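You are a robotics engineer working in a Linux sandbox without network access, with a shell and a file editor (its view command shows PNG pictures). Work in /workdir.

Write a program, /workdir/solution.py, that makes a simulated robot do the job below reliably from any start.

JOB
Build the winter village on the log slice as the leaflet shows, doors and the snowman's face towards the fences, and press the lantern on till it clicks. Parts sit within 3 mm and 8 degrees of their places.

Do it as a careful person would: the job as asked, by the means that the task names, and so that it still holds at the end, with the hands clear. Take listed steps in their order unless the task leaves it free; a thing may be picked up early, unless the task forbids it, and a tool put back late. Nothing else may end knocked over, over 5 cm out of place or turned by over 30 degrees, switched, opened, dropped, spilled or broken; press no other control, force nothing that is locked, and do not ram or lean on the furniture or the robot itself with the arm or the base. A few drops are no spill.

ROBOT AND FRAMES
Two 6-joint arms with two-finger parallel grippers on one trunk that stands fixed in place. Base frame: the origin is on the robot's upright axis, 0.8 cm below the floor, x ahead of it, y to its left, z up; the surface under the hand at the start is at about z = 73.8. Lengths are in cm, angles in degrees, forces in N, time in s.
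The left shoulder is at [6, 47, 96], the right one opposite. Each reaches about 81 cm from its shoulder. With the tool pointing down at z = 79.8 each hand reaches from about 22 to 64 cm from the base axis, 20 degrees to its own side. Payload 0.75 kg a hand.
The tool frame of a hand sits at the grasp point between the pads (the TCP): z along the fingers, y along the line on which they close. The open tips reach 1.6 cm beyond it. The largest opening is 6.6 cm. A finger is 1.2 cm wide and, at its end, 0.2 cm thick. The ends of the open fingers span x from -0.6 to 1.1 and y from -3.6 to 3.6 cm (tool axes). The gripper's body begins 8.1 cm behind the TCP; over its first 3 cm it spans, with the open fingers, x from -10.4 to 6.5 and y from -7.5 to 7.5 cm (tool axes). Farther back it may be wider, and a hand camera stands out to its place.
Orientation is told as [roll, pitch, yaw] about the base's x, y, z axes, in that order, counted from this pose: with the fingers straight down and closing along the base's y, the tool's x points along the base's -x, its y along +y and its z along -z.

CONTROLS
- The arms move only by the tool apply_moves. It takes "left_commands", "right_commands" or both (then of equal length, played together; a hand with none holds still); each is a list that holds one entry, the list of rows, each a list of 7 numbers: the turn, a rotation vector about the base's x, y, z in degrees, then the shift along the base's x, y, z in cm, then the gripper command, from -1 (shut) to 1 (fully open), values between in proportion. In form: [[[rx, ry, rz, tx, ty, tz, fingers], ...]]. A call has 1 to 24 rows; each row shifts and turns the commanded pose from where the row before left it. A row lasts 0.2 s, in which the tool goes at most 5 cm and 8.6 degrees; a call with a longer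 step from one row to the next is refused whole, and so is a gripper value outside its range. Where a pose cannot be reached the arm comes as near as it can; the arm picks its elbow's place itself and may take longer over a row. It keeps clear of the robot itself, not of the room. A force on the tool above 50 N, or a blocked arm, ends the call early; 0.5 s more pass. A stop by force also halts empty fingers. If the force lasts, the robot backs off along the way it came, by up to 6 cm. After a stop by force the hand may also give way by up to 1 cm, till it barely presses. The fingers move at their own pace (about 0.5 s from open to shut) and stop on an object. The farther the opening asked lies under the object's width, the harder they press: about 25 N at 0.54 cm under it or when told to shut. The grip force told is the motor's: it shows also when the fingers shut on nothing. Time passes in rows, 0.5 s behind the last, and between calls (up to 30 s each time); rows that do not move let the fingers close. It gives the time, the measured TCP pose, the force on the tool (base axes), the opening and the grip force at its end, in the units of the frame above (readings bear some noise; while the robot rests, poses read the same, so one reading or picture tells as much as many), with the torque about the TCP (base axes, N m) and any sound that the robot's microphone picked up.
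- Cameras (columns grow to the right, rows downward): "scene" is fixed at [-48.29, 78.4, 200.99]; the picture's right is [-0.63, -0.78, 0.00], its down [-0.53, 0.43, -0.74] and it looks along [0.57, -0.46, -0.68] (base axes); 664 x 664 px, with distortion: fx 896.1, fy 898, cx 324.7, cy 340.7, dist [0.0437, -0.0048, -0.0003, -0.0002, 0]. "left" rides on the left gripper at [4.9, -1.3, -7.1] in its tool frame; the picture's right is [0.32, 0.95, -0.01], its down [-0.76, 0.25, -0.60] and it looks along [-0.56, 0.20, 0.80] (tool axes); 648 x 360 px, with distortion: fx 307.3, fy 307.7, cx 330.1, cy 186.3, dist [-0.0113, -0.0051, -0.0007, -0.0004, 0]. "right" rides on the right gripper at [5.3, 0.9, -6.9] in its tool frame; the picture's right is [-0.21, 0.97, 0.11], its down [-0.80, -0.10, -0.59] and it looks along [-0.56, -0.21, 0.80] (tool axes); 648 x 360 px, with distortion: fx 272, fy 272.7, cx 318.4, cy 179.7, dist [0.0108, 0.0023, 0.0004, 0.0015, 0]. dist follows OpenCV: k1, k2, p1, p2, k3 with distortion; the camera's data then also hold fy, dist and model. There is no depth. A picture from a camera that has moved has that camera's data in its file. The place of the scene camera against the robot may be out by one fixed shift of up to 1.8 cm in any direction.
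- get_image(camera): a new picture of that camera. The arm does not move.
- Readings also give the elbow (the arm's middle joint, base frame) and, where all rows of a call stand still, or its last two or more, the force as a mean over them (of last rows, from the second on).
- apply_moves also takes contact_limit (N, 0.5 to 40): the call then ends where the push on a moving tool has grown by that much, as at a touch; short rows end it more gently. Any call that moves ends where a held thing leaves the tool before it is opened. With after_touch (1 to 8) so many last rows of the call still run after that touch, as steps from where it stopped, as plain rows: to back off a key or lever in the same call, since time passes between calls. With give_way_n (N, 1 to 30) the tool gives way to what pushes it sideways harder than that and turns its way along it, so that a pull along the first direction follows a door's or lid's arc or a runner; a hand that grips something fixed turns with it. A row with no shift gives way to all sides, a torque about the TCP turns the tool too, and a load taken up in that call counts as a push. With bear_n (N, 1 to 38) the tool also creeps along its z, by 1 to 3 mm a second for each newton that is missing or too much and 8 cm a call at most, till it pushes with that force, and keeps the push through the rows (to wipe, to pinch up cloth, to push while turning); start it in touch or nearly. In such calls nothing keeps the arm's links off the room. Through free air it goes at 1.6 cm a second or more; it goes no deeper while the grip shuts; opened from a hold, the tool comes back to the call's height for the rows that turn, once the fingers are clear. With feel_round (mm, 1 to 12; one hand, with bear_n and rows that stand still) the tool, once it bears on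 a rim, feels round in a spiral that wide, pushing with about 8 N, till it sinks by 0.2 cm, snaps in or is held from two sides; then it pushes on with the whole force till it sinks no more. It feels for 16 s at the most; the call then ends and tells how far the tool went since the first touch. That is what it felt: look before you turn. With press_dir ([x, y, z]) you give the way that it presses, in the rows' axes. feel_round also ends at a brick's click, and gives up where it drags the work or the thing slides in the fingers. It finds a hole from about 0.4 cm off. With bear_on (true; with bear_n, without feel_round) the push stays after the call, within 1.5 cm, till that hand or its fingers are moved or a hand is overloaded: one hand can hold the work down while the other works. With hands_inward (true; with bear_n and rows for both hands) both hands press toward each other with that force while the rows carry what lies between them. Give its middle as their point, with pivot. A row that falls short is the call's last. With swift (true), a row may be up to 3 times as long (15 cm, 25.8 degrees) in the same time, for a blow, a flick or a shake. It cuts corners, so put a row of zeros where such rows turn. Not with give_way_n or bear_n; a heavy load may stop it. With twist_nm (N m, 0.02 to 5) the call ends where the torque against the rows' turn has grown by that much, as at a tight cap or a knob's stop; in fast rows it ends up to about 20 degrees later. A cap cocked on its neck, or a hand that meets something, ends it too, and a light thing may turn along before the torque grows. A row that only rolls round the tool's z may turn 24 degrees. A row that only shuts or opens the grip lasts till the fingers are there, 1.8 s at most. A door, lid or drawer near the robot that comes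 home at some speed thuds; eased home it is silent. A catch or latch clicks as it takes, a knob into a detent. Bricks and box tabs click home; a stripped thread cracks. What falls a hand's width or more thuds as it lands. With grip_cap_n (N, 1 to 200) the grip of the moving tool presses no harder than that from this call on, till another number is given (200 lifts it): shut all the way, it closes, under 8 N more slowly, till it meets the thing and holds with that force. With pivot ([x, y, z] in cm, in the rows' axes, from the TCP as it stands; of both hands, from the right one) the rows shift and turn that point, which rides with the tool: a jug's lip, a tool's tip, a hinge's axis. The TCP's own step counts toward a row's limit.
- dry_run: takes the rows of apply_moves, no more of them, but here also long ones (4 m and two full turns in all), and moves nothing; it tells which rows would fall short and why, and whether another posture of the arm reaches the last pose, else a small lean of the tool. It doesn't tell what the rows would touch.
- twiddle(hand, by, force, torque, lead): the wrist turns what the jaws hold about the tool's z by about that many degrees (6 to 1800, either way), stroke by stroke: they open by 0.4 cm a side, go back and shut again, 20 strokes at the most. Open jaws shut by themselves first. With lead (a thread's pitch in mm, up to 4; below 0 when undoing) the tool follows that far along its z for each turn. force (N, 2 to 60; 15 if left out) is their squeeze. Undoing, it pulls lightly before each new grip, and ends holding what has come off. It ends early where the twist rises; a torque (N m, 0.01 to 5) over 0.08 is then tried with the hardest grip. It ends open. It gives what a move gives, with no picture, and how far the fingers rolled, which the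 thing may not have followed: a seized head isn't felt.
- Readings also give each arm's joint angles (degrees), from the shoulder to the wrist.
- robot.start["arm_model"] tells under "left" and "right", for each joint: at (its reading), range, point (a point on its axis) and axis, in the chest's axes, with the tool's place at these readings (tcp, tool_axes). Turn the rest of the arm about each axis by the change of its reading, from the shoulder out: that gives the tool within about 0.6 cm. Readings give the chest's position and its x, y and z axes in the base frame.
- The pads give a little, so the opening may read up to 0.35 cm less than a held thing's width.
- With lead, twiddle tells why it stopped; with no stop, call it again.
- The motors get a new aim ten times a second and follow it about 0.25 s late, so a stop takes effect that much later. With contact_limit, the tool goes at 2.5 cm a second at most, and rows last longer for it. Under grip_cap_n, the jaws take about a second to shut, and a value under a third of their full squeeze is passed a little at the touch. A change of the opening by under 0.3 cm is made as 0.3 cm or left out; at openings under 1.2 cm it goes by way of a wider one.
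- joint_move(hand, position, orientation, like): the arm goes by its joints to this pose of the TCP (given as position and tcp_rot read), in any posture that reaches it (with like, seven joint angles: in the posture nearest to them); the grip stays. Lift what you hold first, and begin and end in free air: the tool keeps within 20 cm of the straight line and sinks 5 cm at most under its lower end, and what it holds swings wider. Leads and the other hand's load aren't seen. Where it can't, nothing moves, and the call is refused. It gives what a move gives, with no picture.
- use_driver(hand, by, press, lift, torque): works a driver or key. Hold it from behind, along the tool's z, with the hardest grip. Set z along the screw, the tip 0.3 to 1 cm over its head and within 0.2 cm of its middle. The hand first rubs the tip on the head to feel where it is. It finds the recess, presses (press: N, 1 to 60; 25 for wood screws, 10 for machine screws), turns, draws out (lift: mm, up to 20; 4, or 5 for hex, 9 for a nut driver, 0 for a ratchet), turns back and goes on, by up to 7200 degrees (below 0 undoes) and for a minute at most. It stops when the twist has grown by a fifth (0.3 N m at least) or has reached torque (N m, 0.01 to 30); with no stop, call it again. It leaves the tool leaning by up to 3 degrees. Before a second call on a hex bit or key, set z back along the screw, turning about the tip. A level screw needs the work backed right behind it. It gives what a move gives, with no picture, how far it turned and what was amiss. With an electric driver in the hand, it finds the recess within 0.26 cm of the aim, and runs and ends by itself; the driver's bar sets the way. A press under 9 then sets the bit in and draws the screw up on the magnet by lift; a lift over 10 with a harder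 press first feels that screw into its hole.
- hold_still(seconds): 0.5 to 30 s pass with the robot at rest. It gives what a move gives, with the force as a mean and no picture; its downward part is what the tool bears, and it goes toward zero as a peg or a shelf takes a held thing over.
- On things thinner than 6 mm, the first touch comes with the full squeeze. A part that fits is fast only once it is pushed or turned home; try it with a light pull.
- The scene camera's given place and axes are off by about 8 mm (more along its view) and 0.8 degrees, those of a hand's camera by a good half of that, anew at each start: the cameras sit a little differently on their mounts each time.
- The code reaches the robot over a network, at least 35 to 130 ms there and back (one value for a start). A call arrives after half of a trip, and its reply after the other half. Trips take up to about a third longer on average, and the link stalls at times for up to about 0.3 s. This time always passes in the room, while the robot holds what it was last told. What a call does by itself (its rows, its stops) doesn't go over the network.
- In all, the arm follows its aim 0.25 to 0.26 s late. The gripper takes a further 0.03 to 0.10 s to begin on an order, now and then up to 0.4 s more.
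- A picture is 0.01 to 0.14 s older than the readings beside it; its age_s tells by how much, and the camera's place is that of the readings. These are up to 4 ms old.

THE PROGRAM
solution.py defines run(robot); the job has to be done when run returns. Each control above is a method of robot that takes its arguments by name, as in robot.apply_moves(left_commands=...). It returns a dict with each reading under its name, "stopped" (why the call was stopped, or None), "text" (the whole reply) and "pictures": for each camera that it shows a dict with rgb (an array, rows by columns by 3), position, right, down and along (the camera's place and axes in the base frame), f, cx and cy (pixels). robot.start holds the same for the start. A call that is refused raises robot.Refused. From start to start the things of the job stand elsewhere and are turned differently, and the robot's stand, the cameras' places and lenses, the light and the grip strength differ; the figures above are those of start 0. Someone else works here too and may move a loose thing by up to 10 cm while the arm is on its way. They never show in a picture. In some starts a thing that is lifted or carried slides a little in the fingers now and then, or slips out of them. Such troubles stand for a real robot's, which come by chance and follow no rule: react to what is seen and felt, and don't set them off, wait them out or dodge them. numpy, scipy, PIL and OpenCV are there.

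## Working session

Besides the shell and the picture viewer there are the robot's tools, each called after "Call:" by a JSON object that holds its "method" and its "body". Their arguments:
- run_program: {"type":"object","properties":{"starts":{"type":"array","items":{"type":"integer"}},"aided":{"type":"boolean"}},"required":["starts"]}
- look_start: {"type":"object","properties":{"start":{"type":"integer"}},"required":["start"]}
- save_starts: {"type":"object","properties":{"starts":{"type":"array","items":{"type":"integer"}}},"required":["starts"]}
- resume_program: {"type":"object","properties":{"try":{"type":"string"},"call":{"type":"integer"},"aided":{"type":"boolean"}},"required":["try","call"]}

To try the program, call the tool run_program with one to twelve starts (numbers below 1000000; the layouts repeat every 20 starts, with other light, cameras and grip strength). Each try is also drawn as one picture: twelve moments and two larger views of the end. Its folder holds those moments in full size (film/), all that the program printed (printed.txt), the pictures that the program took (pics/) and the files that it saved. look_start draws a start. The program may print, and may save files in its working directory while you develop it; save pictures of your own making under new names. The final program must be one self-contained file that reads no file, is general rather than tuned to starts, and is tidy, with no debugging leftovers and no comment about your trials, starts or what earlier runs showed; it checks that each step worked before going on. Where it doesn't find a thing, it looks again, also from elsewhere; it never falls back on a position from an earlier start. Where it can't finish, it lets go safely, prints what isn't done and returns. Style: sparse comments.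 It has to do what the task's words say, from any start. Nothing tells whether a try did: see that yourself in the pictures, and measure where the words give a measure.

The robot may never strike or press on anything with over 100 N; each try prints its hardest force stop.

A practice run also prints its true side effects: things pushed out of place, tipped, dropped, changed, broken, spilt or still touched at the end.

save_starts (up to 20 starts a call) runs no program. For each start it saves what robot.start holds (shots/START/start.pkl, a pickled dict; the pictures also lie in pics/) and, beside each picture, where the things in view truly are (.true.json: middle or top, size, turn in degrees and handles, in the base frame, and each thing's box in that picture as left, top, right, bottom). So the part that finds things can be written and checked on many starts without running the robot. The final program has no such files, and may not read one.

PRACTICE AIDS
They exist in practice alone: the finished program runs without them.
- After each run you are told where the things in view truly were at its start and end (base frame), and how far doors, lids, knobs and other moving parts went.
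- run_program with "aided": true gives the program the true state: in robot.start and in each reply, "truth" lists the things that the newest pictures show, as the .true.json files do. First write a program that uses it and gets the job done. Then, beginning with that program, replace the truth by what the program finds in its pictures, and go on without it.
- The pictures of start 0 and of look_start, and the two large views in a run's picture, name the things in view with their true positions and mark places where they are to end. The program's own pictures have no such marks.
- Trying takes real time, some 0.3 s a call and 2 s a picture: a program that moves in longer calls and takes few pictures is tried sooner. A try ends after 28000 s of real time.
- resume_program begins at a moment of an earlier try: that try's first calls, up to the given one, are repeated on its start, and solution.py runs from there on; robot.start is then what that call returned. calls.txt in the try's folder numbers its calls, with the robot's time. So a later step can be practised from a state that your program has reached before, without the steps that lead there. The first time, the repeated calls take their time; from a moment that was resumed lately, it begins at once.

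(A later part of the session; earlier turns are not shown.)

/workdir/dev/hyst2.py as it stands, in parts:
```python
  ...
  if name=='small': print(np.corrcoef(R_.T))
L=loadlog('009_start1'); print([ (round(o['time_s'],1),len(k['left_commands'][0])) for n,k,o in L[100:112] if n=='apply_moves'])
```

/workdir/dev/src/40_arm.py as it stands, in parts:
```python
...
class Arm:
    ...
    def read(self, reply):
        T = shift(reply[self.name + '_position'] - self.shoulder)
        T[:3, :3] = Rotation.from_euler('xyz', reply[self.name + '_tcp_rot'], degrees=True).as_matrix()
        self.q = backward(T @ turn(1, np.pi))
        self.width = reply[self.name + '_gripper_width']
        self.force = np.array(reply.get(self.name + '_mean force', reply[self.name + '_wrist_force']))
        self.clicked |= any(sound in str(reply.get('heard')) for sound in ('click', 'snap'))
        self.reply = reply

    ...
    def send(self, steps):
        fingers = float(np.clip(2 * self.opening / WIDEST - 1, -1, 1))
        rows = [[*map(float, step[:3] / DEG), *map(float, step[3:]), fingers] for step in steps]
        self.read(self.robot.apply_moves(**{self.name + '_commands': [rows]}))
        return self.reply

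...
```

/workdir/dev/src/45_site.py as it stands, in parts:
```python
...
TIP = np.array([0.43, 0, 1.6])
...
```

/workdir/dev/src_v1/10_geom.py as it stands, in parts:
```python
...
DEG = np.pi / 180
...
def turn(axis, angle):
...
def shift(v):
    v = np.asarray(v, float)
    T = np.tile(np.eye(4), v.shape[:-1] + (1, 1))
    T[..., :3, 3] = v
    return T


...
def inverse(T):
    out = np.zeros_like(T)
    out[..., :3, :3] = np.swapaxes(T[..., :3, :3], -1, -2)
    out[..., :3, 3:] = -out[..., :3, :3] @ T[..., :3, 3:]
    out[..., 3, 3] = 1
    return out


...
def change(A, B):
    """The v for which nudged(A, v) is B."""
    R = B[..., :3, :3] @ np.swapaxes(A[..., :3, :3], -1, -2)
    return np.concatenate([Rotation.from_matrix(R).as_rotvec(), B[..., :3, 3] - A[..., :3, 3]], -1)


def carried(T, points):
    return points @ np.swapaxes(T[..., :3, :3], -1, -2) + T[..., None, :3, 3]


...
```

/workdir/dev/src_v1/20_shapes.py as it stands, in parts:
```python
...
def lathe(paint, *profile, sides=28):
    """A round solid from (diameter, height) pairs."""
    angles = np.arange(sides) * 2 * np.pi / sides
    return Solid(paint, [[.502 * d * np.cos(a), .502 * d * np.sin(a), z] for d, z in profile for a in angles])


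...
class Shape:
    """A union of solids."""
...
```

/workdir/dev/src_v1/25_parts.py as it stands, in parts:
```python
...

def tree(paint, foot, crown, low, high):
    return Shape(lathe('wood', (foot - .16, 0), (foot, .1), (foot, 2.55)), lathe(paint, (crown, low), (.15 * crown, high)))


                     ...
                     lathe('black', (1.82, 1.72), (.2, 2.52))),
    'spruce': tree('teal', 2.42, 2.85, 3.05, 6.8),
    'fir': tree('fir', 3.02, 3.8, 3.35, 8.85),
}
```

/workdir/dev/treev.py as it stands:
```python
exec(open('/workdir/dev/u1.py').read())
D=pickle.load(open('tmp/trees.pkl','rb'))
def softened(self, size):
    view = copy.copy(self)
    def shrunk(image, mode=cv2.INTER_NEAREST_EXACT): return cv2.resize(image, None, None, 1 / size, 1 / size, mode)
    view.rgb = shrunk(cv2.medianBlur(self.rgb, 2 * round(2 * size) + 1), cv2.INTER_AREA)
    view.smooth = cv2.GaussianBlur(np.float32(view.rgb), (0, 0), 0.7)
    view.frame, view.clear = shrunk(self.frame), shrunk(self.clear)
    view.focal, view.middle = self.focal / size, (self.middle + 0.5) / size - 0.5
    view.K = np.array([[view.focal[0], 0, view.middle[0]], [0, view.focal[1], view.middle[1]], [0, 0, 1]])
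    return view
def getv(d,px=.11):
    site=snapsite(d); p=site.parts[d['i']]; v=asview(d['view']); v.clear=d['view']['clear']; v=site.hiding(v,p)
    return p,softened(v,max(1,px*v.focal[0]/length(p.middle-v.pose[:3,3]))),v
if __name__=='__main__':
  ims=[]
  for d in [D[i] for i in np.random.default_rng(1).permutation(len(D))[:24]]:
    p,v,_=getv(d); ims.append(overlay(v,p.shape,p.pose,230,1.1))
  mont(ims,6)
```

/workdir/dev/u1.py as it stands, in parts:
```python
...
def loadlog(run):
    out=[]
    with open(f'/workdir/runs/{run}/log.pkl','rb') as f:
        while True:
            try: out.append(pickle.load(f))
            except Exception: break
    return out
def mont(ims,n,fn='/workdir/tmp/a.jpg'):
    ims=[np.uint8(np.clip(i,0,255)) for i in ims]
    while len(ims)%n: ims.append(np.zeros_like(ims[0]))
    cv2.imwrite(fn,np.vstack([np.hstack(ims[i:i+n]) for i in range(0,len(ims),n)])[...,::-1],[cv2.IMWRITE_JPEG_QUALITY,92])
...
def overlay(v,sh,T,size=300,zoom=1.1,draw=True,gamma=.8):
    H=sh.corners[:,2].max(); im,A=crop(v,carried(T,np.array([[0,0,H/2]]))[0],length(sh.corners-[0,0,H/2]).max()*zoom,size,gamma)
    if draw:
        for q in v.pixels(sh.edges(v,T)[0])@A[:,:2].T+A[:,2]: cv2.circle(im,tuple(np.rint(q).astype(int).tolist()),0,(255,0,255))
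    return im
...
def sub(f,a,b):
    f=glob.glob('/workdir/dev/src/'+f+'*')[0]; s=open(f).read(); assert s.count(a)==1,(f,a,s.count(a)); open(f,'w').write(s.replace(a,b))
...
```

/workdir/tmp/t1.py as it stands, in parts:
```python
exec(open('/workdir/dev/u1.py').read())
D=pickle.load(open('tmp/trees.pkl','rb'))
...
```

```bash
cd /workdir && dev/nt 013_start14 530 720 | head -150
```

```text
 531 hold met 0.82 slid 0.79 w 1.09 [ 0.23 0.09 -0.05 0.05 -0.01 0.02] [ 0.06 0.25 -0. -0.03 0.01 0.17]
 533 hold met 0.81 slid 0.78 w 1.09 [0.04 0.11 0. 0.09 0.06 0.03] [ 0.04 0.25 0.07 -0.07 0.01 0.25]
 534 at mouth [1.45 1.06 7.66] [-0.39 -0.18 1.01] way [0.39 0.92] [-0.08 0.3 0.18]
 535 slid in [-0.2 -0.03 -5.67] [-1.7 1.4 2.4]
 536 down [-0.01 -0.01 -0.42] [ 17.6 -14.8 -3.8]
 537 hold met 0.77 slid 0.74 w 1.09 [ 0.17 -0.09 -0.08 0.1 -0.09 -0.08] [-0.1 -0.09 -0.03 0.49 -0.07 -0.47]
 537 RESULT lamp post attempt 0
 543 track lamp post met 0.82 judge 1.85 [ 0.19 0.32 -1.18 0.04 -0.23 0.2 ]
 543 sits lamp post [ 0.14 0.04 -0.3 ] tilt 0.24 turned 1.27
 543 sits lamp post [ 0.14 0.04 -0.3 ] tilt 0.24 turned 1.27
 543 PLAN lantern right cost 7.51 grip 0 lean 35.00 
 546 track lantern met 0.81 judge 0.92 [ 0.18 -0.03 -0.31 -0.23 1.85 -0.06]
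 548 track lantern met 0.63 judge 1.11 [0.13 0.01 0.05 0.7 0.28 0.2 ]
 550 track lantern met 0.58 judge 0.86 [-0.01 -0.07 -0.16 -0.49 -0.33 -0.12]
 551 gripped 1.60 miss [0.62 0.46 0.53] [0.41 0.48 0.61]
 554 hold met 0.52 slid 0.55 w 1.60 [-0.29 1. 0.4 0.2 -0.06 0.26] [ 0.1 0.33 -0.07 -1.48 -0.25 2.3 ]
 554 SLID
 556 hold met 0.57 slid 0.58 w 1.60 [ 0.13 -0.43 -0.11 -0.13 -0.13 0.09] [ 0.1 -0.08 -0.13 -0.23 -0.09 0.35]
 556 track lamp post met 0.67 judge 0.00 [-0.11 -0.04 -0.01 -0.15 0.41 -0.04]
 558 hold met 0.56 slid 0.58 w 1.60 [ 0.16 -0.35 -0.18 -0.05 -0.09 -0.01] [ 0.17 0.12 -0.12 0.01 -0.1 0.06]
 558 track lamp post met 0.72 judge 0.78 [-0.06 0.08 0.01 -0.04 0.29 -0.29]
 560 hold met 0.57 slid 0.61 w 1.60 [ 0.14 -0.44 -0.13 -0.11 -0.1 0.03] [ 0.24 -0.22 -0.14 -0.13 -0.1 0.13]
 560 track lamp post met 0.78 judge 1.23 [-0.1 0.05 0.02 0.48 0.51 -0.44]
 561 at mouth [1. 1.63 2.61] [1.07 0.73 1.96] way [-0.95 0.33] [-0.27 -0.16 -0.42]
 562 pecked [ 1.25 0.2 -1.05] [3.8 5.2 2.8]
 563 pecked [-0.89 0.68 -1.65] [3.6 4.6 4.8]
 565 hold met 0.57 slid 0.59 w 1.60 [ 0.2 -0.4 -0.19 -0.15 -0.12 0.08] [ 0.23 -0.32 -0.23 -0.22 -0.16 0.25]
 565 track lamp post met 0.79 judge 0.31 [-0.02 0.01 -0.01 0.16 -0.12 -0.15]
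 567 hold met 0.57 slid 0.60 w 1.60 [ 0.26 -0.45 -0.28 -0.12 -0.16 -0. ] [-0.09 1.74 -0.09 1.6 0.22 -1.62]
 567 track lamp post met 0.82 judge 0.87 [-0.13 0.01 0.01 0.14 0.12 -0.28]
 569 hold met 0.59 slid 0.61 w 1.60 [ 0.24 -0.29 -0.25 -0.1 -0.12 0.02] [ 0.22 -0.14 -0.25 -0.19 -0.16 0.28]
 569 track lamp post met 0.73 judge 1.35 [-0.03 -0. -0. 0.15 0.46 -0.36]
 570 at mouth [ 0.97 -1.13 3.46] [ 0.29 -1.64 -1.04] way [-0.95 0.33] [-0.08 -0.06 0.24]
 571 pecked [ 1.23 -0.77 -0.78] [-14.1 -16.8 0.6]
 572 pecked [ 0.11 0.91 -1.3 ] [-12.5 -12.9 1.7]
 574 hold met 0.58 slid 0.59 w 1.60 [ 0.29 -0.46 -0.29 -0.14 -0.17 0.04] [ 0.22 -0.09 -0.23 -0.21 -0.15 0.31]
 574 track lamp post met 0.51 judge 0.00 [ 0.14 0.06 0.03 0.08 -0.25 -0.22]
 576 hold met 0.60 slid 0.59 w 1.60 [ 0.25 -0.19 -0.28 -0.01 -0.14 -0.04] [ 0.27 -0.15 -0.21 0.2 -0.09 -0.36]
 576 track lamp post met 0.79 judge 0.44 [-0.13 0.04 0.07 0.08 0.21 -0.26]
 578 hold met 0.59 slid 0.62 w 1.60 [ 0.29 -0.44 -0.32 -0.14 -0.17 0.02] [ 0.42 -0.22 -0.3 -0.18 -0.19 0.2 ]
 578 track lamp post met 0.76 judge 1.12 [-0.14 0.06 0.08 0.25 0.47 -0.21]
 578 at mouth [-0.62 0.05 4.78] [-0.62 0.05 4.78] way [0.33 0.95] [0.07 0.08 0.4 ]
 579 pecked [-0.2 -0.1 -3.76] [5.2 4.2 3.8]
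 580 pecked [-0.4 0.71 -3.37] [2.3 4.2 3.9]
 581 down [-1.97 3.2 2.95] [3.7 3.6 4.3]
 582 wiggled [-3.93 1.7 -7.93] [14.8 18.1 -2.6]
 583 hold met 0.58 slid 0.61 w 1.60 [ 0.24 -0.11 -0.33 -0.02 -0.17 -0.1 ] [-0.42 2.24 0.16 2.23 0.5 -2.35]
 583 RESULT lantern attempt 2
 590 track lantern met 0.67 judge 1.23 [ 0.59 -0.24 0.92 -1.76 -6.22 0.31]
 590 sits lantern [ 2.07 -1.7 0.38] tilt 0.77 turned 1.02
 590 sits lantern [ 2.07 -1.7 0.38] tilt 0.77 turned 1.02
 592 track lantern met 0.80 judge 1.26 [ 0.07 0.09 -0.04 -0.45 0.21 -0.36]
 594 track lantern met 0.72 judge 1.23 [ 0.02 0.06 0.02 -0.28 0.39 -0.44]
 597 SAYS heard: snap
 597 press [ 0.54 -1.55 0.82] [11.7 -9.5 9.1] 0.77
 605 track lantern met 0.70 judge 1.17 [-0.07 0.44 1.23 0.68 -1.01 -0.53]
 605 sits lantern [ 2.5 -1.7 -0.95] tilt 0.61 turned 2.23
 609 track lamp post met 0.81 judge 1.47 [ 0.78 -0.14 -0.4 -1. -2.19 2.11]
 609 sits lamp post [ 0.38 0.2 -0.44] tilt 0.41 turned 1.48
 609 PLAN lantern left cost 1.70 grip 0 lean 5.00 
 611 track lantern met 0.63 judge 1.12 [-0.03 0.07 0.13 -0.05 0.01 -0.3 ]
 613 track lantern met 0.70 judge 0.82 [-0.06 0.14 1.16 0.12 -0.08 -0.03]
 615 track lantern met 0.77 judge 1.14 [-0.07 0.1 0.84 -0.06 0.2 -0.13]
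 617 gripped 1.54 miss [ 0.86 -1.34 1.28] [ 0.44 1.62 -1.54]
 620 hold met 0.51 slid 0.71 w 1.54 [-0.3 -1.6 0.07 -0.33 -0.03 0.07] [-1.38 -1.43 0.25 -1.01 0.88 0.9 ]
 620 SLID
 622 hold met 0.65 slid 0.75 w 1.54 [-0.24 -0.15 0.06 -0.11 0.04 0.05] [-0.61 -1.55 0.19 1.36 -0.57 -3.35]
 622 SLID
 622 track lamp post met 0.24 judge 0.05 [-0.15 0.14 0. 0.34 0.35 0.03]
 624 hold met 0.74 slid 0.74 w 1.54 [ 0.18 0. 0.06 -0.01 -0.07 0.01] [-0.11 -1.2 0.03 1.19 -0.54 -2.81]
 624 track lamp post met 0.33 judge 0.67 [ 0.4 -0.29 0. -0.48 -0.89 0.01]
 626 hold met 0.73 slid 0.80 w 1.54 [ 0.16 -0.04 0.05 -0.01 -0.07 -0.03] [ 0.43 1.7 0.11 -1.73 0.69 4.05]
 626 SLID
 626 track lamp post met 0.31 judge 0.47 [ 0.18 -0.27 0.02 -0.38 0.19 0.03]
 627 at mouth [1.55 1.46 2.14] [ 0.56 -0.35 3.2 ] way [0.4 0.92] [ 0.23 0.29 -0.11]
 628 pecked [-0.21 -0.02 -1.91] [ 21.7 -18.4 -1.1]
 629 pecked [ 0.64 0.74 -3.16] [ 0.4 -0.2 7.3]
 630 down [2.29 1.78 4.22] [ 5.6 -4.6 10.5]
 631 wiggled [ 4.09 1.97 -3.4 ] [ 19. -16.5 3.3]
 632 hold met 0.76 slid 0.75 w 1.54 [ 0.1 1.7 -0.04 0.25 0.11 0.13] [-0.03 0.58 0.15 0.17 -0.06 -0.04]
 634 hold met 0.67 slid 0.74 w 1.54 [-0.09 1.76 -0.02 0.3 0.19 0.08] [-0.23 1.29 0. -0.34 0.26 1.22]
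 634 SLID
 634 track lamp post met 0.23 judge 0.51 [-0.01 -0.03 -0. -0.37 -0.5 0. ]
 636 hold met 0.74 slid 0.74 w 1.54 [-0.01 -0.12 -0.01 -0.04 0.02 0.02] [-0.01 -0.01 -0.09 -0.1 0.07 0.19]
 636 track lamp post met 0.31 judge 0.66 [-0.03 -0.17 -0. -0.62 0.05 -0.05]
 638 hold met 0.72 slid 0.73 w 1.54 [ 0. -0.36 -0.02 -0.1 -0.02 -0.06] [ 0.06 -0.36 -0.06 0.18 -0.12 -0.49]
 638 track lamp post met 0.35 judge 0.85 [-0.01 -0.24 0.06 -0.72 -0.19 0.03]
 638 at mouth [-0.64 -0.09 2.94] [-0.64 -0.09 2.94] way [0.4 0.92] [-0.03 0.1 0.12]
 639 pecked [ 1.01 -2.03 -2.45] [-1.5 1.5 3. ]
 640 pecked [ 1.43 -1.4 -4.15] [ 7. -4.5 6.7]
 641 down [ 2.65 -0.44 3.63] [ 2.3 -1.6 7.8]
 642 wiggled [ 4.71 -1.08 -3.99] [ 18. -16.4 0.9]
 643 hold met 0.73 slid 0.74 w 1.54 [ 0.06 -0.21 -0. -0.07 -0.02 -0.07] [ 0.01 -0.54 -0.15 0.28 -0.14 -0.74]
 645 hold met 0.71 slid 0.70 w 1.54 [-0.09 0.16 0. 0.06 0.03 -0.02] [-0.06 -0.08 -0.09 0.12 -0.05 -0.26]
 645 track lamp post met 0.25 judge 0.32 [ 0.09 -0. -0. 0.44 0.05 0.05]
 647 hold met 0.70 slid 0.71 w 1.54 [ 0.02 -0.21 -0.01 -0.06 0.01 -0.07] [-0.08 -0.49 -0.13 0.34 -0.13 -0.82]
 647 track lamp post met 0.27 judge 0.79 [ 0.22 -0.06 -0.01 -0.03 -0.56 0.03]
 649 hold met 0.72 slid 0.76 w 1.54 [ 0.21 -0.45 -0.02 -0.14 -0.09 -0.1 ] [ 0.54 1.08 -0.04 -1.03 0.36 2.46]
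 649 track lamp post met 0.34 judge 0.82 [ 0.26 -0.12 -0.01 0.27 -0.64 0.1 ]
 650 at mouth [-2.41 -2.35 1.33] [ 0.03 -2.13 1.6 ] way [ 0.92 -0.4 ] [ 0.17 0.34 -0.06]
 651 pecked [ 0.69 -0.79 -1.11] [ 2.3 -3.2 4.1]
 652 pecked [ 1.01 -0.94 -3.31] [ 4.8 -3.9 4.3]
 653 down [1.98 0.73 3.28] [ 15.1 -12.2 13.1]
 654 wiggled [ 3.48 3.05 -4.04] [ 18.1 -15.3 2.6]
 655 hold met 0.71 slid 0.71 w 1.54 [ 0.16 0.43 -0.09 0.02 0. -0.03] [ 0.2 0.92 -0.03 -0.83 0.36 1.96]
 657 hold met 0.73 slid 0.72 w 1.54 [-0.09 0.67 -0.05 0.11 0.08 -0.04] [-0.24 0.24 -0.04 0.04 0.04 0.02]
 657 track lamp post met 0.25 judge 0.29 [-0.15 0.14 0. 0.64 0.49 0.03]
 659 hold met 0.72 slid 0.72 w 1.54 [ 0.02 0.56 -0.09 0.05 0.04 -0. ] [-0. 0.05 -0.09 0.16 -0.08 -0.26]
 659 track lamp post met 0.34 judge 0.57 [ 0.02 -0.08 0.01 -0.27 0.1 -0.01]
 661 hold met 0.72 slid 0.71 w 1.54 [ 0.12 0.47 -0.09 0.02 0.01 -0. ] [ 0.04 -0.01 -0.09 0.13 -0.09 -0.27]
 661 track lamp post met 0.33 judge 0.88 [ 0.03 -0.12 0.01 -0.76 -0.96 0.02]
 661 at mouth [-0.65 0.25 3.75] [-0.65 0.25 3.75] way [ 0.92 -0.4 ] [ 0.02 0.22 -0.3 ]
 662 pecked [-0.72 0.01 -1.22] [-1.3 1.7 3.6]
 663 pecked [-0.33 -0.09 -4.02] [ 5.2 -3.7 4.1]
 664 down [0.96 1.31 3.15] [11.4 -9.1 12.2]
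 665 wiggled [ 2.27 0.84 -4.26] [ 9.4 -7.2 -0.8]
 666 hold met 0.67 slid 0.68 w 1.54 [ 0.19 1.7 -0.13 0.16 0.09 -0. ] [ 0.01 1.33 -0.07 -0.32 0.19 1.23]
 668 hold met 0.73 slid 0.76 w 1.54 [ 0.01 1.73 -0.1 0.18 0.1 -0.06] [-0.46 0.63 0.05 0.23 0.04 -0.13]
 668 track lamp post met 0.27 judge 0.00 [ 0.04 -0.05 -0. -0.09 -0.19 0. ]
 670 hold met 0.75 slid 0.73 w 1.54 [ 0.15 1.72 -0.12 0.15 0.1 0.02] [-0.07 0.61 -0.07 0.15 -0.03 0.01]
 670 track lamp post met 0.28 judge 0.36 [-0.01 -0.1 -0.01 -0.27 -0.16 -0.02]
 672 hold met 0.70 slid 0.71 w 1.54 [ 0.2 1.65 -0.13 0.14 0.08 -0. ] [-0.17 0.87 -0.05 -0.08 0.11 0.54]
 672 track lamp post met 0.29 judge 0.63 [ 0.1 -0.14 -0. -0.25 -0.38 0.05]
 673 at mouth [-0.23 -1.48 2.69] [-0.32 -1.57 1.46] way [-0.92 0.4 ] [ 0.33 0.31 -0.16]
 674 pecked [-0.39 -0.74 1.94] [ 17.8 -16. -0.8]
 675 pecked [-0.14 0.73 -4.1 ] [ 4.5 -4.8 5.1]
 676 down [1.2 1.53 3.33] [-15.6 14.4 5. ]
 677 wiggled [ 4.13 1.79 -4. ] [ 17.8 -15.9 0.5]
 678 hold met 0.69 slid 0.70 w 1.54 [ 0.13 1.77 -0.13 0.15 0.09 -0.01] [-0.14 1.07 -0.01 -0.26 0.18 0.95]
 680 hold met 0.72 slid 0.76 w 1.54 [ 0.03 1.73 -0.11 0.17 0.1 -0.08] [-0.21 0.57 -0.02 0.41 -0.08 -0.44]
 680 track lamp post met 0.23 judge 0.00 [ 0.02 -0.04 -0. -0.07 -0.09 -0.01]
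 682 hold met 0.76 slid 0.76 w 1.54 [ 0.05 1.8 -0.11 0.17 0.1 -0.02] [-0.28 0.67 -0.07 0.1 0.08 0.13]
 682 track lamp post met 0.20 judge 0.00 [ 0.01 0.1 0.01 0.46 -0.13 0.07]
 684 hold met 0.71 slid 0.72 w 1.54 [ 0.13 1.72 -0.12 0.15 0.11 -0.01] [-0.17 0.79 -0.03 -0.09 0.1 0.5 ]
 684 track lamp post met 0.30 judge 0.00 [ 0.2 -0.22 0.01 -0.64 -0.68 0.05]
 684 at mouth [-0.75 0.41 5.14] [-0.75 0.41 5.14] way [-0.92 0.4 ] [-0.02 0.14 -0.13]
 685 pecked [ 1.05 -3.22 -2.13] [-4.1 4.1 2.2]
 686 pecked [ 2.35 -2.17 -4.06] [ 5.4 -6.1 6.2]
 687 down [ 3.17 -0.75 3.44] [ 12. -10.2 12.8]
 688 wiggled [ 6.75 0.12 -3.88] [11. -9.3 -0.8]
 689 hold met 0.71 slid 0.72 w 1.54 [ 0.13 2.53 -0.15 0.25 0.14 0.02] [-0.01 1.13 0.02 -0.02 0.07 0.53]
 691 hold met 0.68 slid 0.74 w 1.54 [ 0.04 2.45 -0.14 0.25 0.13 -0.06] [-0.18 1.07 -0.01 0.57 -0.11 -0.47]
 691 track lamp post met 0.31 judge 0.22 [-0.26 -0.09 -0. -0.14 0.58 -0.05]
 693 hold met 0.71 slid 0.73 w 1.54 [ 0.09 2.42 -0.15 0.24 0.13 -0.04] [-0.23 1.04 0.06 0.38 -0.04 -0.18]
 693 track lamp post met 0.36 judge 0.34 [-0.39 -0.05 0.01 -0.04 0.64 -0. ]
 695 hold met 0.68 slid 0.71 w 1.54 [ 0.13 2.41 -0.14 0.23 0.15 -0.06] [-0.06 1.31 0.1 0.11 -0.01 0.43]
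 695 track lamp post met 0.37 judge 0.68 [ 0.05 -0.14 0.01 0.25 0.09 0.08]
 696 at mouth [-0.64 -1.4 4.46] [-1.26 -1.26 1.2 ] way [-0.4 -0.92] [ 0.26 0.18 -0.33]
 697 pecked [-1.03 1.97 0.4 ] [-8.9 8.2 0.9]
 698 pecked [-0.71 2.16 -4.21] [ 3.5 -2.7 3.9]
```

```bash
cd /workdir && dev/nt 013_start3 515 575 | head -60; for s in 0 1 4 6 7 9 10 11 15 18; do echo == $s; grep -E "press|snap" runs/013_start$s/notes.txt | cut -c1-5,17-120 | tr -s ' ' | tr '\n' ';'; echo; done
```

```text
 515 hold met 0.89 slid 0.90 w 1.50 [0.01 0.69 0.01 0.04 0.24 0.11] [-0.42 0.33 0.15 -0.23 0.09 0.47]
 515 track lamp post met 0.80 judge 1.09 [-0.01 0.05 0. 0.01 -0.09 0. ]
 517 hold met 0.58 slid 0.88 w 1.50 [ 0.24 -0.38 -0. -0.48 0.05 0.14] [-0.52 -1.29 0.04 -1.95 0.42 2.58]
 517 SLID
 517 track lamp post met 0.84 judge 1.27 [-0.02 -0.06 0. -0.06 -0.14 0.04]
 519 hold met 0.90 slid 0.91 w 1.50 [-0.03 -0.12 -0.01 -0.05 -0.04 0.01] [ 0.01 -0.07 0.04 -0.09 -0.01 0.12]
 519 track lamp post met 0.85 judge 0.95 [-0.01 -0.02 0. 0.1 -0.15 0.08]
 519 at mouth [0.55 0.67 5.21] [0.55 0.67 5.21] way [0.02 1. ] [-0.58 -0.27 -0.1 ]
 520 pecked [ 0.55 1.2 -1.44] [-7.8 9.5 1.3]
 521 pecked [ 0.58 1.83 -3.64] [ 4.8 -3.7 8.9]
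 522 down [1.98 3.25 4.03] [ 1.5 -0.9 11.5]
 523 wiggled [ 3.53 4.15 -3.89] [-8.4 6.1 8.8]
 524 hold met 0.86 slid 0.90 w 1.50 [ 0.05 -0.24 -0.01 -0.09 -0.02 -0.02] [ 0.18 -0.16 0.05 0.02 -0.07 -0.1 ]
 526 hold met 0.91 slid 0.84 w 1.50 [-0.12 -0.35 0.01 -0.16 0.02 0. ] [-1.21 2.02 0.03 1.53 0.39 -1.31]
 526 track lamp post met 0.80 judge 1.13 [-0.12 -0.01 0. -0.06 0.25 -0.04]
 528 hold met 0.91 slid 0.91 w 1.50 [-0.14 -0.26 0.02 -0.11 0.03 -0.03] [-0.23 -0.08 0.13 -0.11 0.06 0.16]
 528 track lamp post met 0.82 judge 0.90 [ 0. 0.02 -0. -0.1 -0.1 0.04]
 530 hold met 0.89 slid 0.90 w 1.50 [-0.16 -0.22 -0.01 -0.06 0.01 -0.07] [-0.29 -0. -0.06 0.01 0.04 -0.02]
 530 track lamp post met 0.79 judge 0.95 [-0.01 -0.08 -0.01 -0. -0.06 0.09]
 531 at mouth [-0.93 -2.01 3.91] [ 0.89 -0.3 2.98] way [0.02 1. ] [-0.13 0.19 0.14]
 532 pecked [ 0.5 1.34 -0.7 ] [ 0.2 -0.6 3.8]
 533 pecked [ 1.03 1.56 -3.32] [ 2. -0.1 4.2]
 534 down [ 2.37 1.41 -0.2 ] [ 2. -0.6 3.9]
 535 hold met 0.87 slid 0.88 w 1.50 [-0.07 -0.04 0.01 -0.06 -0.05 -0.01] [-0.1 -0.13 0.02 -0.1 0. 0.1 ]
 535 RESULT lantern attempt 1
 541 track lantern met 0.76 judge 1.34 [ 0.3 -0.13 -0.64 -0.86 2.08 0.31]
 541 sits lantern [-0.22 0.29 0.04] tilt 0.47 turned 1.04
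 541 sits lantern [-0.22 0.29 0.04] tilt 0.47 turned 1.04
 543 track lantern met 0.82 judge 1.28 [ 0. -0.03 -0. -0.29 -0.11 -0.2 ]
 545 track lantern met 0.79 judge 1.33 [-0.07 -0.04 -0.01 0.3 -0.06 -0.22]
 548 press [ 0.44 -1.14 2.23] [-0.3 0.2 7.1] 0.80
 549 press [ 0.65 -1.84 1.4 ] [ 2.9 -2.93 11.44] 0.86
 550 press [-1.14 -0.17 -0.15] [ 3.65 -3.46 14.49] 1.06
 551 press [-1.56 0.26 -0.14] [ 1.91 -2.39 16.89] 1.06
 552 SAYS heard: snap
 552 press [-1.14 0.36 -1.24] [-6.09 4.81 17.13] 1.02
 559 track lantern met 0.23 judge 0.00 [-1.02 0.61 -0.07 0.25 -0.44 0.85]
 570 search lantern 16 0.12 (array([38.69, 16.28, 76.72]), np.float64(0.9999999800215537))
 570 refit 0.26 0.42 [ -7.11 -24.92 10.82 10.17 -2.44 11.45] 0.07
 570 refit 0.36 0.58 [34.83 1.82 4.24 -2.97 14.86 11.91] 0.59
== 0
 562 press [ 1.06 -0.73 2.76] [-11.4 10.2 4.3] 0.77; 563 press [ 1.39 -0.58 2.43] [-9.24 9.6 5.34] 0.80; 564 press [ 1.29 -0.68 2.33] [-5. 5.21 7.38] 0.80; 565 press [-0.25 -0.98 2.09] [-0.68 1.08 10.96] 0.83; 566 press [-0.69 -0.5 1.82] [ 1.14 -0.79 13.87] 0.83; 567 press [-1.2 -0.23 1.25] [-7.51 6.66 15.08] 0.86; 568 press [-1.1 -0.23 1.25] [ 2.04 -2.2 18.42] 0.86; 569 press [ 0.17 -0.19 0.94] [ 6.24 -5.61 22.15] 0.90; 570 press [ 0.41 -0.1 0.71] [ 0.08 -1.01 22.65] 0.93; 571 press [0.34 0.32 0.64] [ 4.12 -3.86 25.14] 0.93; 572 SAYS heard: snap; 572 press [-0.1 0.52 -0.67] [ 7.47 -6.64 28.75] 0.96;
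== 1
 465 SAYS heard: snap; 465 press [ 1.57 -0.42 0.86] [ 8.3 -10.7 10.2] 0.77;
== 4
 564 press [0.46 0.19 2.1 ] [ 2.3 -3. 4.2] 0.74; 565 press [ 0.9 -0.57 0.97] [ 12.07 -11.22 12.59] 0.75; 566 press [ 0.37 -0.05 1.04] [-2.98 2.51 10.14] 0.76; 567 press [0.03 0.51 0.77] [ 2.63 -2.83 12.88] 0.77; 568 press [0.08 0.72 0.87] [ 0.26 -0.29 13.88] 0.77; 569 press [-0.47 1.02 0.87] [-5.51 5.3 14.28] 0.78; 570 press [-0.03 0.61 0.77] [ 5.84 -4.89 18.42] 0.78; 571 press [-0.48 0.92 0.67] [-7.35 7.7 16.3 ] 0.78; 572 SAYS heard: snap; 572 press [-1.4 0.65 -0.35] [-2.88 3.04 19.29] 0.78;
== 6
 738 press [ 1.22 -1.35 2.41] [ 5.7 -6.6 7.8] 0.74; 739 press [ 0.92 -1.16 1.61] [ 8.61 -10.8 10.22] 0.77; 740 press [0.11 0.38 1.44] [-1.28 2.33 9.02] 0.80; 741 press [-0.02 0.3 1.42] [-2.6 3.71 9.96] 0.80; 742 press [0.01 0.18 1.44] [ 4.35 -5.02 12.42] 0.80; 743 press [-1.27 1.37 1. ] [-7.85 9.67 11.52] 0.83; 744 press [-0.87 0.97 0.9 ] [-3.14 3.65 14.52] 0.83; 745 press [ 0.4 -0.58 0.61] [ 10.44 -13.27 20.52] 0.83; 746 press [-0.87 0.46 0.58] [-4.59 5.33 17.79] 0.86; 747 press [-0.45 -0.05 0.59] [ 4.98 -7.16 20.89] 0.86; 748 SAYS heard: snap; 748 press [-0.86 0.39 -0.31] [-5.61 6.69 19.93] 0.86;
== 7
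 633 press [ 0.45 -1.25 2.4 ] [ 4.5 -2.4 5. ] 0.82; 634 press [ 0.81 -1.75 1.19] [12.03 -7.93 11.74] 0.86; 635 press [-0.53 -0.71 0.91] [ 0.56 -0.32 10.77] 0.87; 636 press [ 0.04 -0.92 0.69] [10.27 -7.04 16.09] 0.87; 637 press [-0.93 -0.21 0.61] [-1.32 0.87 14.93] 0.87; 638 press [-0.5 0.07 0.5 ] [ 5.79 -4.58 18.3 ] 0.89; 639 press [-0.28 0.41 0.48] [ 3.72 -3.33 18.86] 0.89; 640 press [-0.75 1.02 0.39] [-3.18 1.94 20.44] 0.89; 641 press [-0.75 1.02 0.39] [ 7.7 -5.08 23.79] 0.89; 642 SAYS heard: snap; 642 press [-1.48 1.11 -0.79] [-1.94 1.26 24.08] 0.93;
== 9
 504 press [ 0.29 -0.25 2.27] [-2.3 1.2 4.3] 0.81; 505 press [ 1.3 -0.57 1.78] [ 2.26 -2.53 7.99] 0.81; 506 press [0.71 0.23 0.85] [ 7.34 -6.41 14.24] 0.84; 507 press [0.48 0.43 0.86] [ 7.43 -6.18 16.3 ] 0.84; 508 press [0.45 0.48 0.55] [ 6.01 -5.55 16.97] 0.84; 509 SAYS heard: snap; 509 press [-0.48 0.94 -0.14] [ 3.87 -2.95 17.27] 0.81;
== 10
 562 press [ 1.67 -0.49 1.64] [ 5.6 -4.2 8.3] 0.82; 563 SAYS heard: snap; 563 press [ 1.14 -0.82 -0.11] [ 9.11 -9.21 12.76] 0.82;
== 11
 541 press [ 0.87 -0.02 1.43] [ 2.2 -2. 6.5] 0.80; 542 press [ 0.63 -1.08 0.62] [ 5.36 -5.85 10.77] 0.84; 543 SAYS heard: snap; 543 press [-1.28 0.59 -2.21] [ 4.72 -5.05 12.77] 1.10;
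== 15
 540 SAYS heard: snap;
== 18
 584 press [ 2.4 -1.43 1.74] [ 0.1 -0.4 8.6] 0.81; 585 press [ 1.74 -0.6 1.07] [ 3.23 -3.26 12.13] 0.85; 586 press [ 0.06 -1.3 0.95] [ 9.8 -9.22 16.68] 0.85; 587 press [-0.37 -0.89 0.77] [ 9.02 -8.07 18.62] 0.85; 588 press [-0.47 -0.79 0.77] [ 2.23 -2.29 18.12] 0.85; 589 press [-0.87 -0.29 0.47] [ 5.2 -5.02 21.17] 0.89; 590 press [-1.62 0.99 0.46] [ 1.18 -1.21 22.12] 0.89; 591 press [-1.41 0.87 0.47] [ 5.92 -6.3 24.93] 0.89; 592 press [-1.41 0.97 0.27] [-3.98 2.93 25.7 ] 0.89; 593 SAYS heard: snap; 593 press [-0.74 0.22 -0.56] [ 4.06 -5.31 28.21] 0.89;
```

```bash
cd /workdir && cat > dev/q1.py <<'E'
exec(open('dev/u1.py').read())
for run,n in (('013_start3',552),('013_start0',572),('013_start4',572),('013_start6',748),('013_start7',642),('013_start18',593),('013_start9',509)):
    L=loadlog(run); nm='left' if 'left_commands' in L[n][1] else 'right'
    def tip(o):
        T=shift(o[nm+'_position']); T[:3,:3]=Rotation.from_euler('xyz',o[nm+'_tcp_rot'],degrees=True).as_matrix(); return T@turn(1,np.pi)@shift(TIP)
    T0=tip(L[n][2]); print(run)
    for k in range(n,n+4):
        o=L[k][2]; print('  ',k,np.sum(L[k][1][nm+'_commands'][0],0)[:6],len(L[k][1][nm+'_commands'][0]),change(T0,tip(o))/([DEG]*3+[.1]*3),o[nm+'_gripper_width'],o[nm+'_wrist_force'])
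E
python3 dev/q1.py
```

```text
013_start3
   552 [ 0.31  0.27  0.09 -0.04  0.1  -0.35] 4 [0. 0. 0. 0. 0. 0.] 1.02 [-7.1, 6.0, 16.6]
   553 [-0.65 -0.74 -0.    0.49 -0.43  0.56] 2 [ 0.1   0.    0.    2.4  -1.77  0.5 ] 0.99 [-6.5, 4.3, 13.0]
   554 [0. 0. 0. 0. 0. 0.] 3 [-0.19 -0.3  -0.    3.99 -3.05  4.98] 3.58 [0.3, -1.2, 1.3]
   555 [-2.47 -2.8  -0.05  0.61 -0.55  5.12] 3 [ 0.   -0.1   0.3   3.33 -3.02 19.19] 3.58 [-0.4, 0.9, -6.4]
013_start0
   572 [ 0.27  0.31 -0.04 -0.12  0.08 -0.34] 4 [0. 0. 0. 0. 0. 0.] 0.96 [6.4, -6.2, 26.7]
   573 [-1.16 -1.22 -0.    0.63 -0.6   0.85] 2 [ 0.01 -0.1   0.    2.43 -2.3   0.19] 0.96 [-9.8, 8.8, 19.0]
   574 [0. 0. 0. 0. 0. 0.] 3 [  1.88   1.93  -0.01  -3.33   3.32 -25.57] 3.55 [-5.6, 5.2, 0.8]
   575 [-3.85 -3.92 -0.42  0.84 -0.85  9.47] 6 [-0.19 -0.12 -0.49  4.12 -3.91 42.89] 3.55 [0.2, -0.2, -6.2]
013_start4
   572 [ 0.18  0.26  0.07 -0.07  0.03 -0.35] 4 [0. 0. 0. 0. 0. 0.] 0.78 [-3.6, 4.6, 18.6]
   573 [-0.58 -0.65  0.04  0.32 -0.29  0.64] 2 [ 0.1   0.01  0.1   1.6  -1.07  0.09] 0.79 [-10.1, 9.6, 14.5]
   574 [0. 0. 0. 0. 0. 0.] 3 [  1.6    1.7    0.13  -2.58   2.46 -20.62] 3.59 [-4.4, 5.0, 1.9]
   575 [-3.33 -3.75  0.66  0.7  -0.61  8.82] 5 [ 0.1   0.01  0.7   2.73 -1.75 39.39] 3.59 [0.1, 0.4, -6.0]
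013_start6
   748 [ 0.36  0.23 -0.02 -0.06  0.1  -0.34] 4 [0. 0. 0. 0. 0. 0.] 0.86 [-2.8, 2.7, 20.9]
   749 [-1.17 -0.94 -0.    0.46 -0.57  0.96] 2 [-0.11 -0.38 -0.1   2.8  -1.84 -0.26] 0.86 [-11.6, 15.2, 14.2]
   750 [0. 0. 0. 0. 0. 0.] 3 [  1.35   1.07  -0.04  -0.79   1.17 -20.74] 3.58 [0.4, 1.1, 2.6]
   751 [-4.49 -3.8  -0.43  0.75 -0.87  9.48] 5 [-0.28 -0.23 -0.42  4.35 -4.91 40.63] 3.58 [-1.6, 2.0, -7.3]
013_start7
   642 [ 0.17  0.27  0.02 -0.08  0.03 -0.35] 4 [0. 0. 0. 0. 0. 0.] 0.93 [-5.4, 4.3, 23.1]
   643 [-0.65 -0.96  0.03  0.6  -0.41  0.89] 2 [ 0.2   0.1   0.    1.57 -0.94  0.11] 0.93 [-10.0, 7.1, 17.5]
   644 [0. 0. 0. 0. 0. 0.] 3 [  1.39   2.01  -0.    -2.76   2.09 -20.53] 3.65 [-0.9, 0.6, 3.6]
   645 [-2.88 -4.29  0.25  0.96 -0.63  8.94] 6 [ 0.3   0.1   0.4   2.77 -1.65 42.31] 3.65 [-1.9, 1.7, -7.2]
013_start18
   593 [ 0.26  0.24  0.07 -0.04  0.06 -0.35] 4 [0. 0. 0. 0. 0. 0.] 0.89 [3.5, -4.9, 28.6]
   594 [-1.17 -1.25  0.02  0.77 -0.72  0.98] 2 [ 0.41  0.06  0.02  2.08 -0.69  0.31] 0.89 [-8.0, 7.6, 20.6]
   595 [0. 0. 0. 0. 0. 0.] 3 [  2.     1.8    0.04  -2.6    3.36 -20.74] 3.59 [1.5, -2.3, 4.6]
   596 [-3.4  -3.74  0.64  0.86 -0.76  8.67] 6 [ 0.72  0.13  0.23  3.26 -0.51 38.22] 3.59 [-0.3, -0.1, -7.3]
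013_start9
   509 [ 0.28  0.39  0.15 -0.17  0.1  -0.34] 4 [0. 0. 0. 0. 0. 0.] 0.81 [5.0, -2.1, 18.1]
   510 [-0.75 -0.92  0.03  0.72 -0.6   0.86] 2 [ 0.42  0.59  0.1  -0.56  0.11 -1.65] 1.18 [1.7, -1.9, 3.9]
   511 [0. 0. 0. 0. 0. 0.] 3 [ 0.41  0.39 -0.   -0.01 -0.08 -2.56] 3.56 [5.0, -4.7, 0.5]
   512 [-1.85 -2.31  0.16  0.53 -0.42  4.4 ] 3 [-0.21 -0.39  0.2   2.71 -2.17 27.47] 3.56 [1.1, -1.9, -5.9]
```

```bash
cd /workdir && cat > dev/q2.py <<'E'
exec(open('dev/u1.py').read())
run=sys.argv[1]; a,b=int(sys.argv[2]),int(sys.argv[3]); names=sys.argv[4].split(',')
L=loadlog(run); last={}
for k in range(a,min(b+1,len(L))):
    o=L[k][2]
    if L[k][0]!='get_image': continue
    lg=[t for t in o['truth'] if t['name']=='log slice']
    if lg: G=inverse(shift([*lg[0]['centre'][:2],lg[0]['foot_top_z'][1]])@turn(2,lg[0]['yaw']*DEG))
    s=' | '.join('%s %s t%s'%(t['name'].split()[-1],carried(G,np.array([t['centre']]))[0],t['tilt']) for t in o['truth'] if any(n in t['name'] for n in names))
    if s!=last: print(k,s)
    last=s
E
python3 dev/q2.py 013_start3 495 560 post,lantern; for s in 0 1 4 6 7 9 10 11 15 18; do echo == $s; awk '/PLAN lantern/,/RESULT/' runs/013_start$s/notes.txt | grep -E "mouth|pecked|down|wiggled|SLID"| cut -c17-70 | sed 's/way.*//' | tr -s ' ' | tr '\n' ';'; echo; done
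```

```text
495 post [-4.4  -1.47  2.5 ] t1
499 post [-4.5  -1.49  2.5 ] t0
524 post [-4.5  -1.49  2.5 ] t1
526 post [-4.5  -1.49  2.5 ] t0
535 post [-4.5  -1.49  2.5 ] t1
539 post [-4.5  -1.49  2.5 ] t0
557 post [-4.97 -1.68  2.6 ] t11
== 0
 at mouth [ 1.2 -0.31 2.71] [ 1.2 -0.31 2.71] ; pecked [-0.96 -0. -1.51] [-13.2 -17.2 1.3]; pecked [-0.8 -0.46 -2.92] [ -7.7 -11.4 0.6]; down [-0.63 -0.31 -0.21] [-11.3 -16.6 2.7];
== 1
 SLID; at mouth [ 0.33 -0.58 4.93] [ 0.33 -0.58 4.93] ; pecked [-0.65 0.02 0.38] [ 0.9 -0.4 4.6]; pecked [ 0.34 -1.04 -5.36] [-11.1 -16.2 1.4]; down [-1.03 0.92 -1.15] [11.4 16. 7.9];
== 4
 at mouth [ 2.02 -0.06 -1.13] [-1.29 0.65 4.91] ; pecked [ 0.95 -0.14 -3.89] [ 0.3 -0.4 2.2]; pecked [-0.24 0.27 -3.3 ] [-15.6 -18.8 1.7]; down [-0.57 0.67 0.02] [4.1 5.1 3.2];
== 6
 SLID; at mouth [ 0.73 -0.2 2.65] [ 0.73 -0.2 2.65] ; pecked [-0.59 -0.03 -0.4 ] [-14.3 -18.7 1. ]; pecked [-0.53 0. -4.11] [3.6 3.9 5. ]; down [-0.81 0.22 -0.3 ] [3.1 4.9 8. ];
== 7
 SLID; SLID; at mouth [ 0.52 -0.15 2.96] [ 0.52 -0.15 2.96] ; pecked [ 0.63 -0.22 -0.18] [ 3.8 -4.7 4.5]; pecked [ 0.47 0.83 -2.47] [-7.2 5.5 3.4]; down [0.68 2.88 5.02] [-9.8 7.9 6.3]; wiggled [ 1.39 3.64 -2.49] [-14.7 12.8 7.1]; at mouth [-1.19 0.3 3.95] [-1.19 0.3 3.95] ; pecked [-0.39 -1.06 -0.87] [ 2.6 -1.9 5.1]; pecked [-0.17 -0.72 -5.07] [ 4.6 -4.2 4. ]; down [-0.66 -0.86 -1.36] [ 3.9 -2.5 4.3];
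== 9
 SLID; SLID; at mouth [-0.54 -0.31 3.66] [-0.54 -0.31 3.66] ; pecked [ 0.21 1.47 -1.02] [ 1.3 -1.7 2.6]; pecked [ 0.43 1.53 -4.73] [ 2.9 -2.1 4.8]; down [ 1.64 1.35 -0.15] [0.3 0.6 7.7];
== 10
 SLID; at mouth [ 0.25 -0.11 4.61] [ 0.25 -0.11 4.61] ; pecked [-0.85 -0.21 -2.69] [-1.3 0.7 3.6]; pecked [ 0.51 0.63 -3.83] [-0.5 -0.1 5.6]; down [2.89 1.31 3.92] [ 0. -0.5 10.4]; wiggled [ 5.83 1.42 -3.3 ] [11. -9.7 3.1]; at mouth [-0.86 -0.86 5.22] [-0.86 -0.86 5.22] ; pecked [-0.06 -0.14 -1.38] [-1.6 0.7 3.1]; pecked [ 1.35 1.04 -3.83] [ 1.8 -1.5 4.9]; down [2.96 1.55 4.03] [ 0.5 -1.2 9.5]; wiggled [ 4.38 1.74 -3.59] [ 11.2 -10.7 3. ]; at mouth [ 0.21 -0.41 5.81] [ 0.21 -0.41 5.81] ; pecked [ 0.83 -0.6 -0.55] [ 2.7 -2.3 5.3]; pecked [ 0.36 -0.37 -4.07] [ 1.6 -1.4 3.6]; down [ 0.6 -0.17 -0.46] [ 1.9 -2.5 4.6];
== 11
 SLID; at mouth [-0.07 -1.15 4.18] [-0.07 -1.15 4.18] ; pecked [ 0.32 -1. -2.38] [-10. 9.5 2.6]; pecked [ 0.36 -0.7 -5.58] [-1. 0.9 4. ]; down [ 1.18 0.26 -1.36] [ 2.7 -4.4 4.8];
== 15
 at mouth [ 2.32 -2.33 1.41] [-1.85 0.72 6.25] ; pecked [-1.46 0.23 0.15] [3.9 6.2 4. ]; pecked [ 0.83 -0.64 -5.67] [ -8.1 -10.7 1.3]; down [-0.91 0.63 -1.67] [5.4 8.1 4.9]; SLID;
== 18
 at mouth [-1.04 0.64 4.92] [-1.04 0.64 4.92] ; pecked [-1.39 -1.47 -1.87] [-4.7 4.2 2.3]; pecked [ 0.2 -0.26 -3.21] [-6.8 6.4 2.1]; down [1.46 0.68 0.98] [-4.5 2.1 3.5]; SLID;
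```

```bash
cd /workdir && cat > dev/q3.py <<'E'
import sys,glob,re,collections
import numpy as np
R=collections.defaultdict(list)
for d in sorted(glob.glob('runs/01[0-9]_start*')):
    cur=None
    for l in open(d+'/notes.txt'):
        t=l[16:].strip()
        if t.startswith('PLAN'): cur=re.match(r'PLAN (.*) (left|right)',t)[1]
        m=re.match(r'(at mouth|pecked|down|wiggled|slid in|pushed) (.*)',t)
        if m and cur:
            v=[np.array(x.split(),float) for x in re.findall(r'\[([^\]]*)\]',m[2])]
            if m[1]=='at mouth': R[cur].append([d[5:].replace('_start','s')+':'+l[:4].strip()])
            else: R[cur][-1].append((m[1],v[0],v[1]))
for nm in sys.argv[1].split(','):
    print('==',nm,len(R[nm]))
    for a in R[nm]:
        last=a[-1]
        if len(a)>1 and not (last[0]=='down'): print(a[0],'; '.join('%s %.1f %.1f %.1f f%.0f'%(k[0],*v,f[2]) for k,v,f in a[1:]))
E
python3 dev/q3.py "hat,snowman head,spire"
```

```text
== hat 15
013s4:456 p -0.5 0.6 -1.1 f-5; p -2.1 1.9 0.4 f-0
013s4:464 p -0.7 -0.6 -1.5 f-1; p -0.5 -0.7 -1.8 f-1
013s6:656 p 0.1 0.5 -1.5 f-2; p -0.2 0.9 -1.5 f-1
013s7:548 p -1.9 0.7 -2.2 f0; p -0.9 -1.5 -4.0 f-2; d -1.9 -0.9 2.6 f-1; w -2.6 1.0 -6.3 f10
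== snowman head 15
013s3:435 p 1.2 -1.4 -5.2 f0; p 1.8 -0.3 -6.3 f-4; d -0.7 0.8 1.5 f4; w -1.2 0.5 -7.3 f3
013s4:421 p 1.4 0.9 -1.1 f-5; p -0.1 1.3 0.1 f-3
013s6:621 p -0.1 0.2 -0.4 f4; p 0.0 -0.0 -1.9 f3
== spire 18
010s2:434 s 1.3 0.8 0.2 f11; w -0.3 0.5 -0.1 f0
013s11:383 p 0.8 1.3 2.7 f-1; p 2.1 3.9 0.2 f12
013s18:357 p 0.9 -0.0 -0.4 f-0; p 1.6 0.6 -0.5 f6
013s6:559 p 1.0 -0.4 -0.9 f-1; p 1.3 -0.2 -0.8 f4
```

```bash
cd /workdir && python3 - <<'E'
exec(open('dev/u1.py').read())
sub('25',"""def tree(paint, foot, crown, low, high):
    return Shape(lathe('wood', (foot - .16, 0), (foot, .1), (foot, 2.55)), lathe(paint, (crown, low), (.15 * crown, high)))
""","""def tree(paint, foot, *crown):
    return Shape(lathe('wood', (foot - .16, 0), (foot, .1), (foot, 2.55)), lathe(paint, *crown))
""")
sub('25',"""tree('teal', 2.42, 2.85, 3.05, 6.8)""","""tree('teal', 2.42, (2.25, 2.92), (2.88, 3.14), (.28, 6.85))""")
sub('25',"""tree('fir', 3.02, 3.8, 3.35, 8.85)""","""tree('fir', 3.02, (3.08, 3.09), (3.95, 3.52), (.42, 8.83))""")
E
cat > dev/q4.py <<'E'
__name__='x'
exec(open('dev/treev.py').read())
print(collections.Counter((d['tag'],d['parts'][d['i']][0]) for d in D))
ims=[]
for tag in ('held','pick','check'):
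  E=[d for d in D if d['tag']==tag]
  for d in [E[i] for i in np.random.default_rng(2).permutation(len(E))[:6]]:
    p,v,v0=getv(d); ims+= [overlay(v0,p.shape,p.pose,240,1.1,False),overlay(v,p.shape,p.pose,240,1.1)]
mont(ims,6)
E
python3 dev/q4.py
```

```text
Counter({('pick', 'spruce'): 92, ('pick', 'fir'): 85, ('held', 'spruce'): 76, ('held', 'fir'): 70, ('check', 'spruce'): 65, ('check', 'fir'): 46})
```

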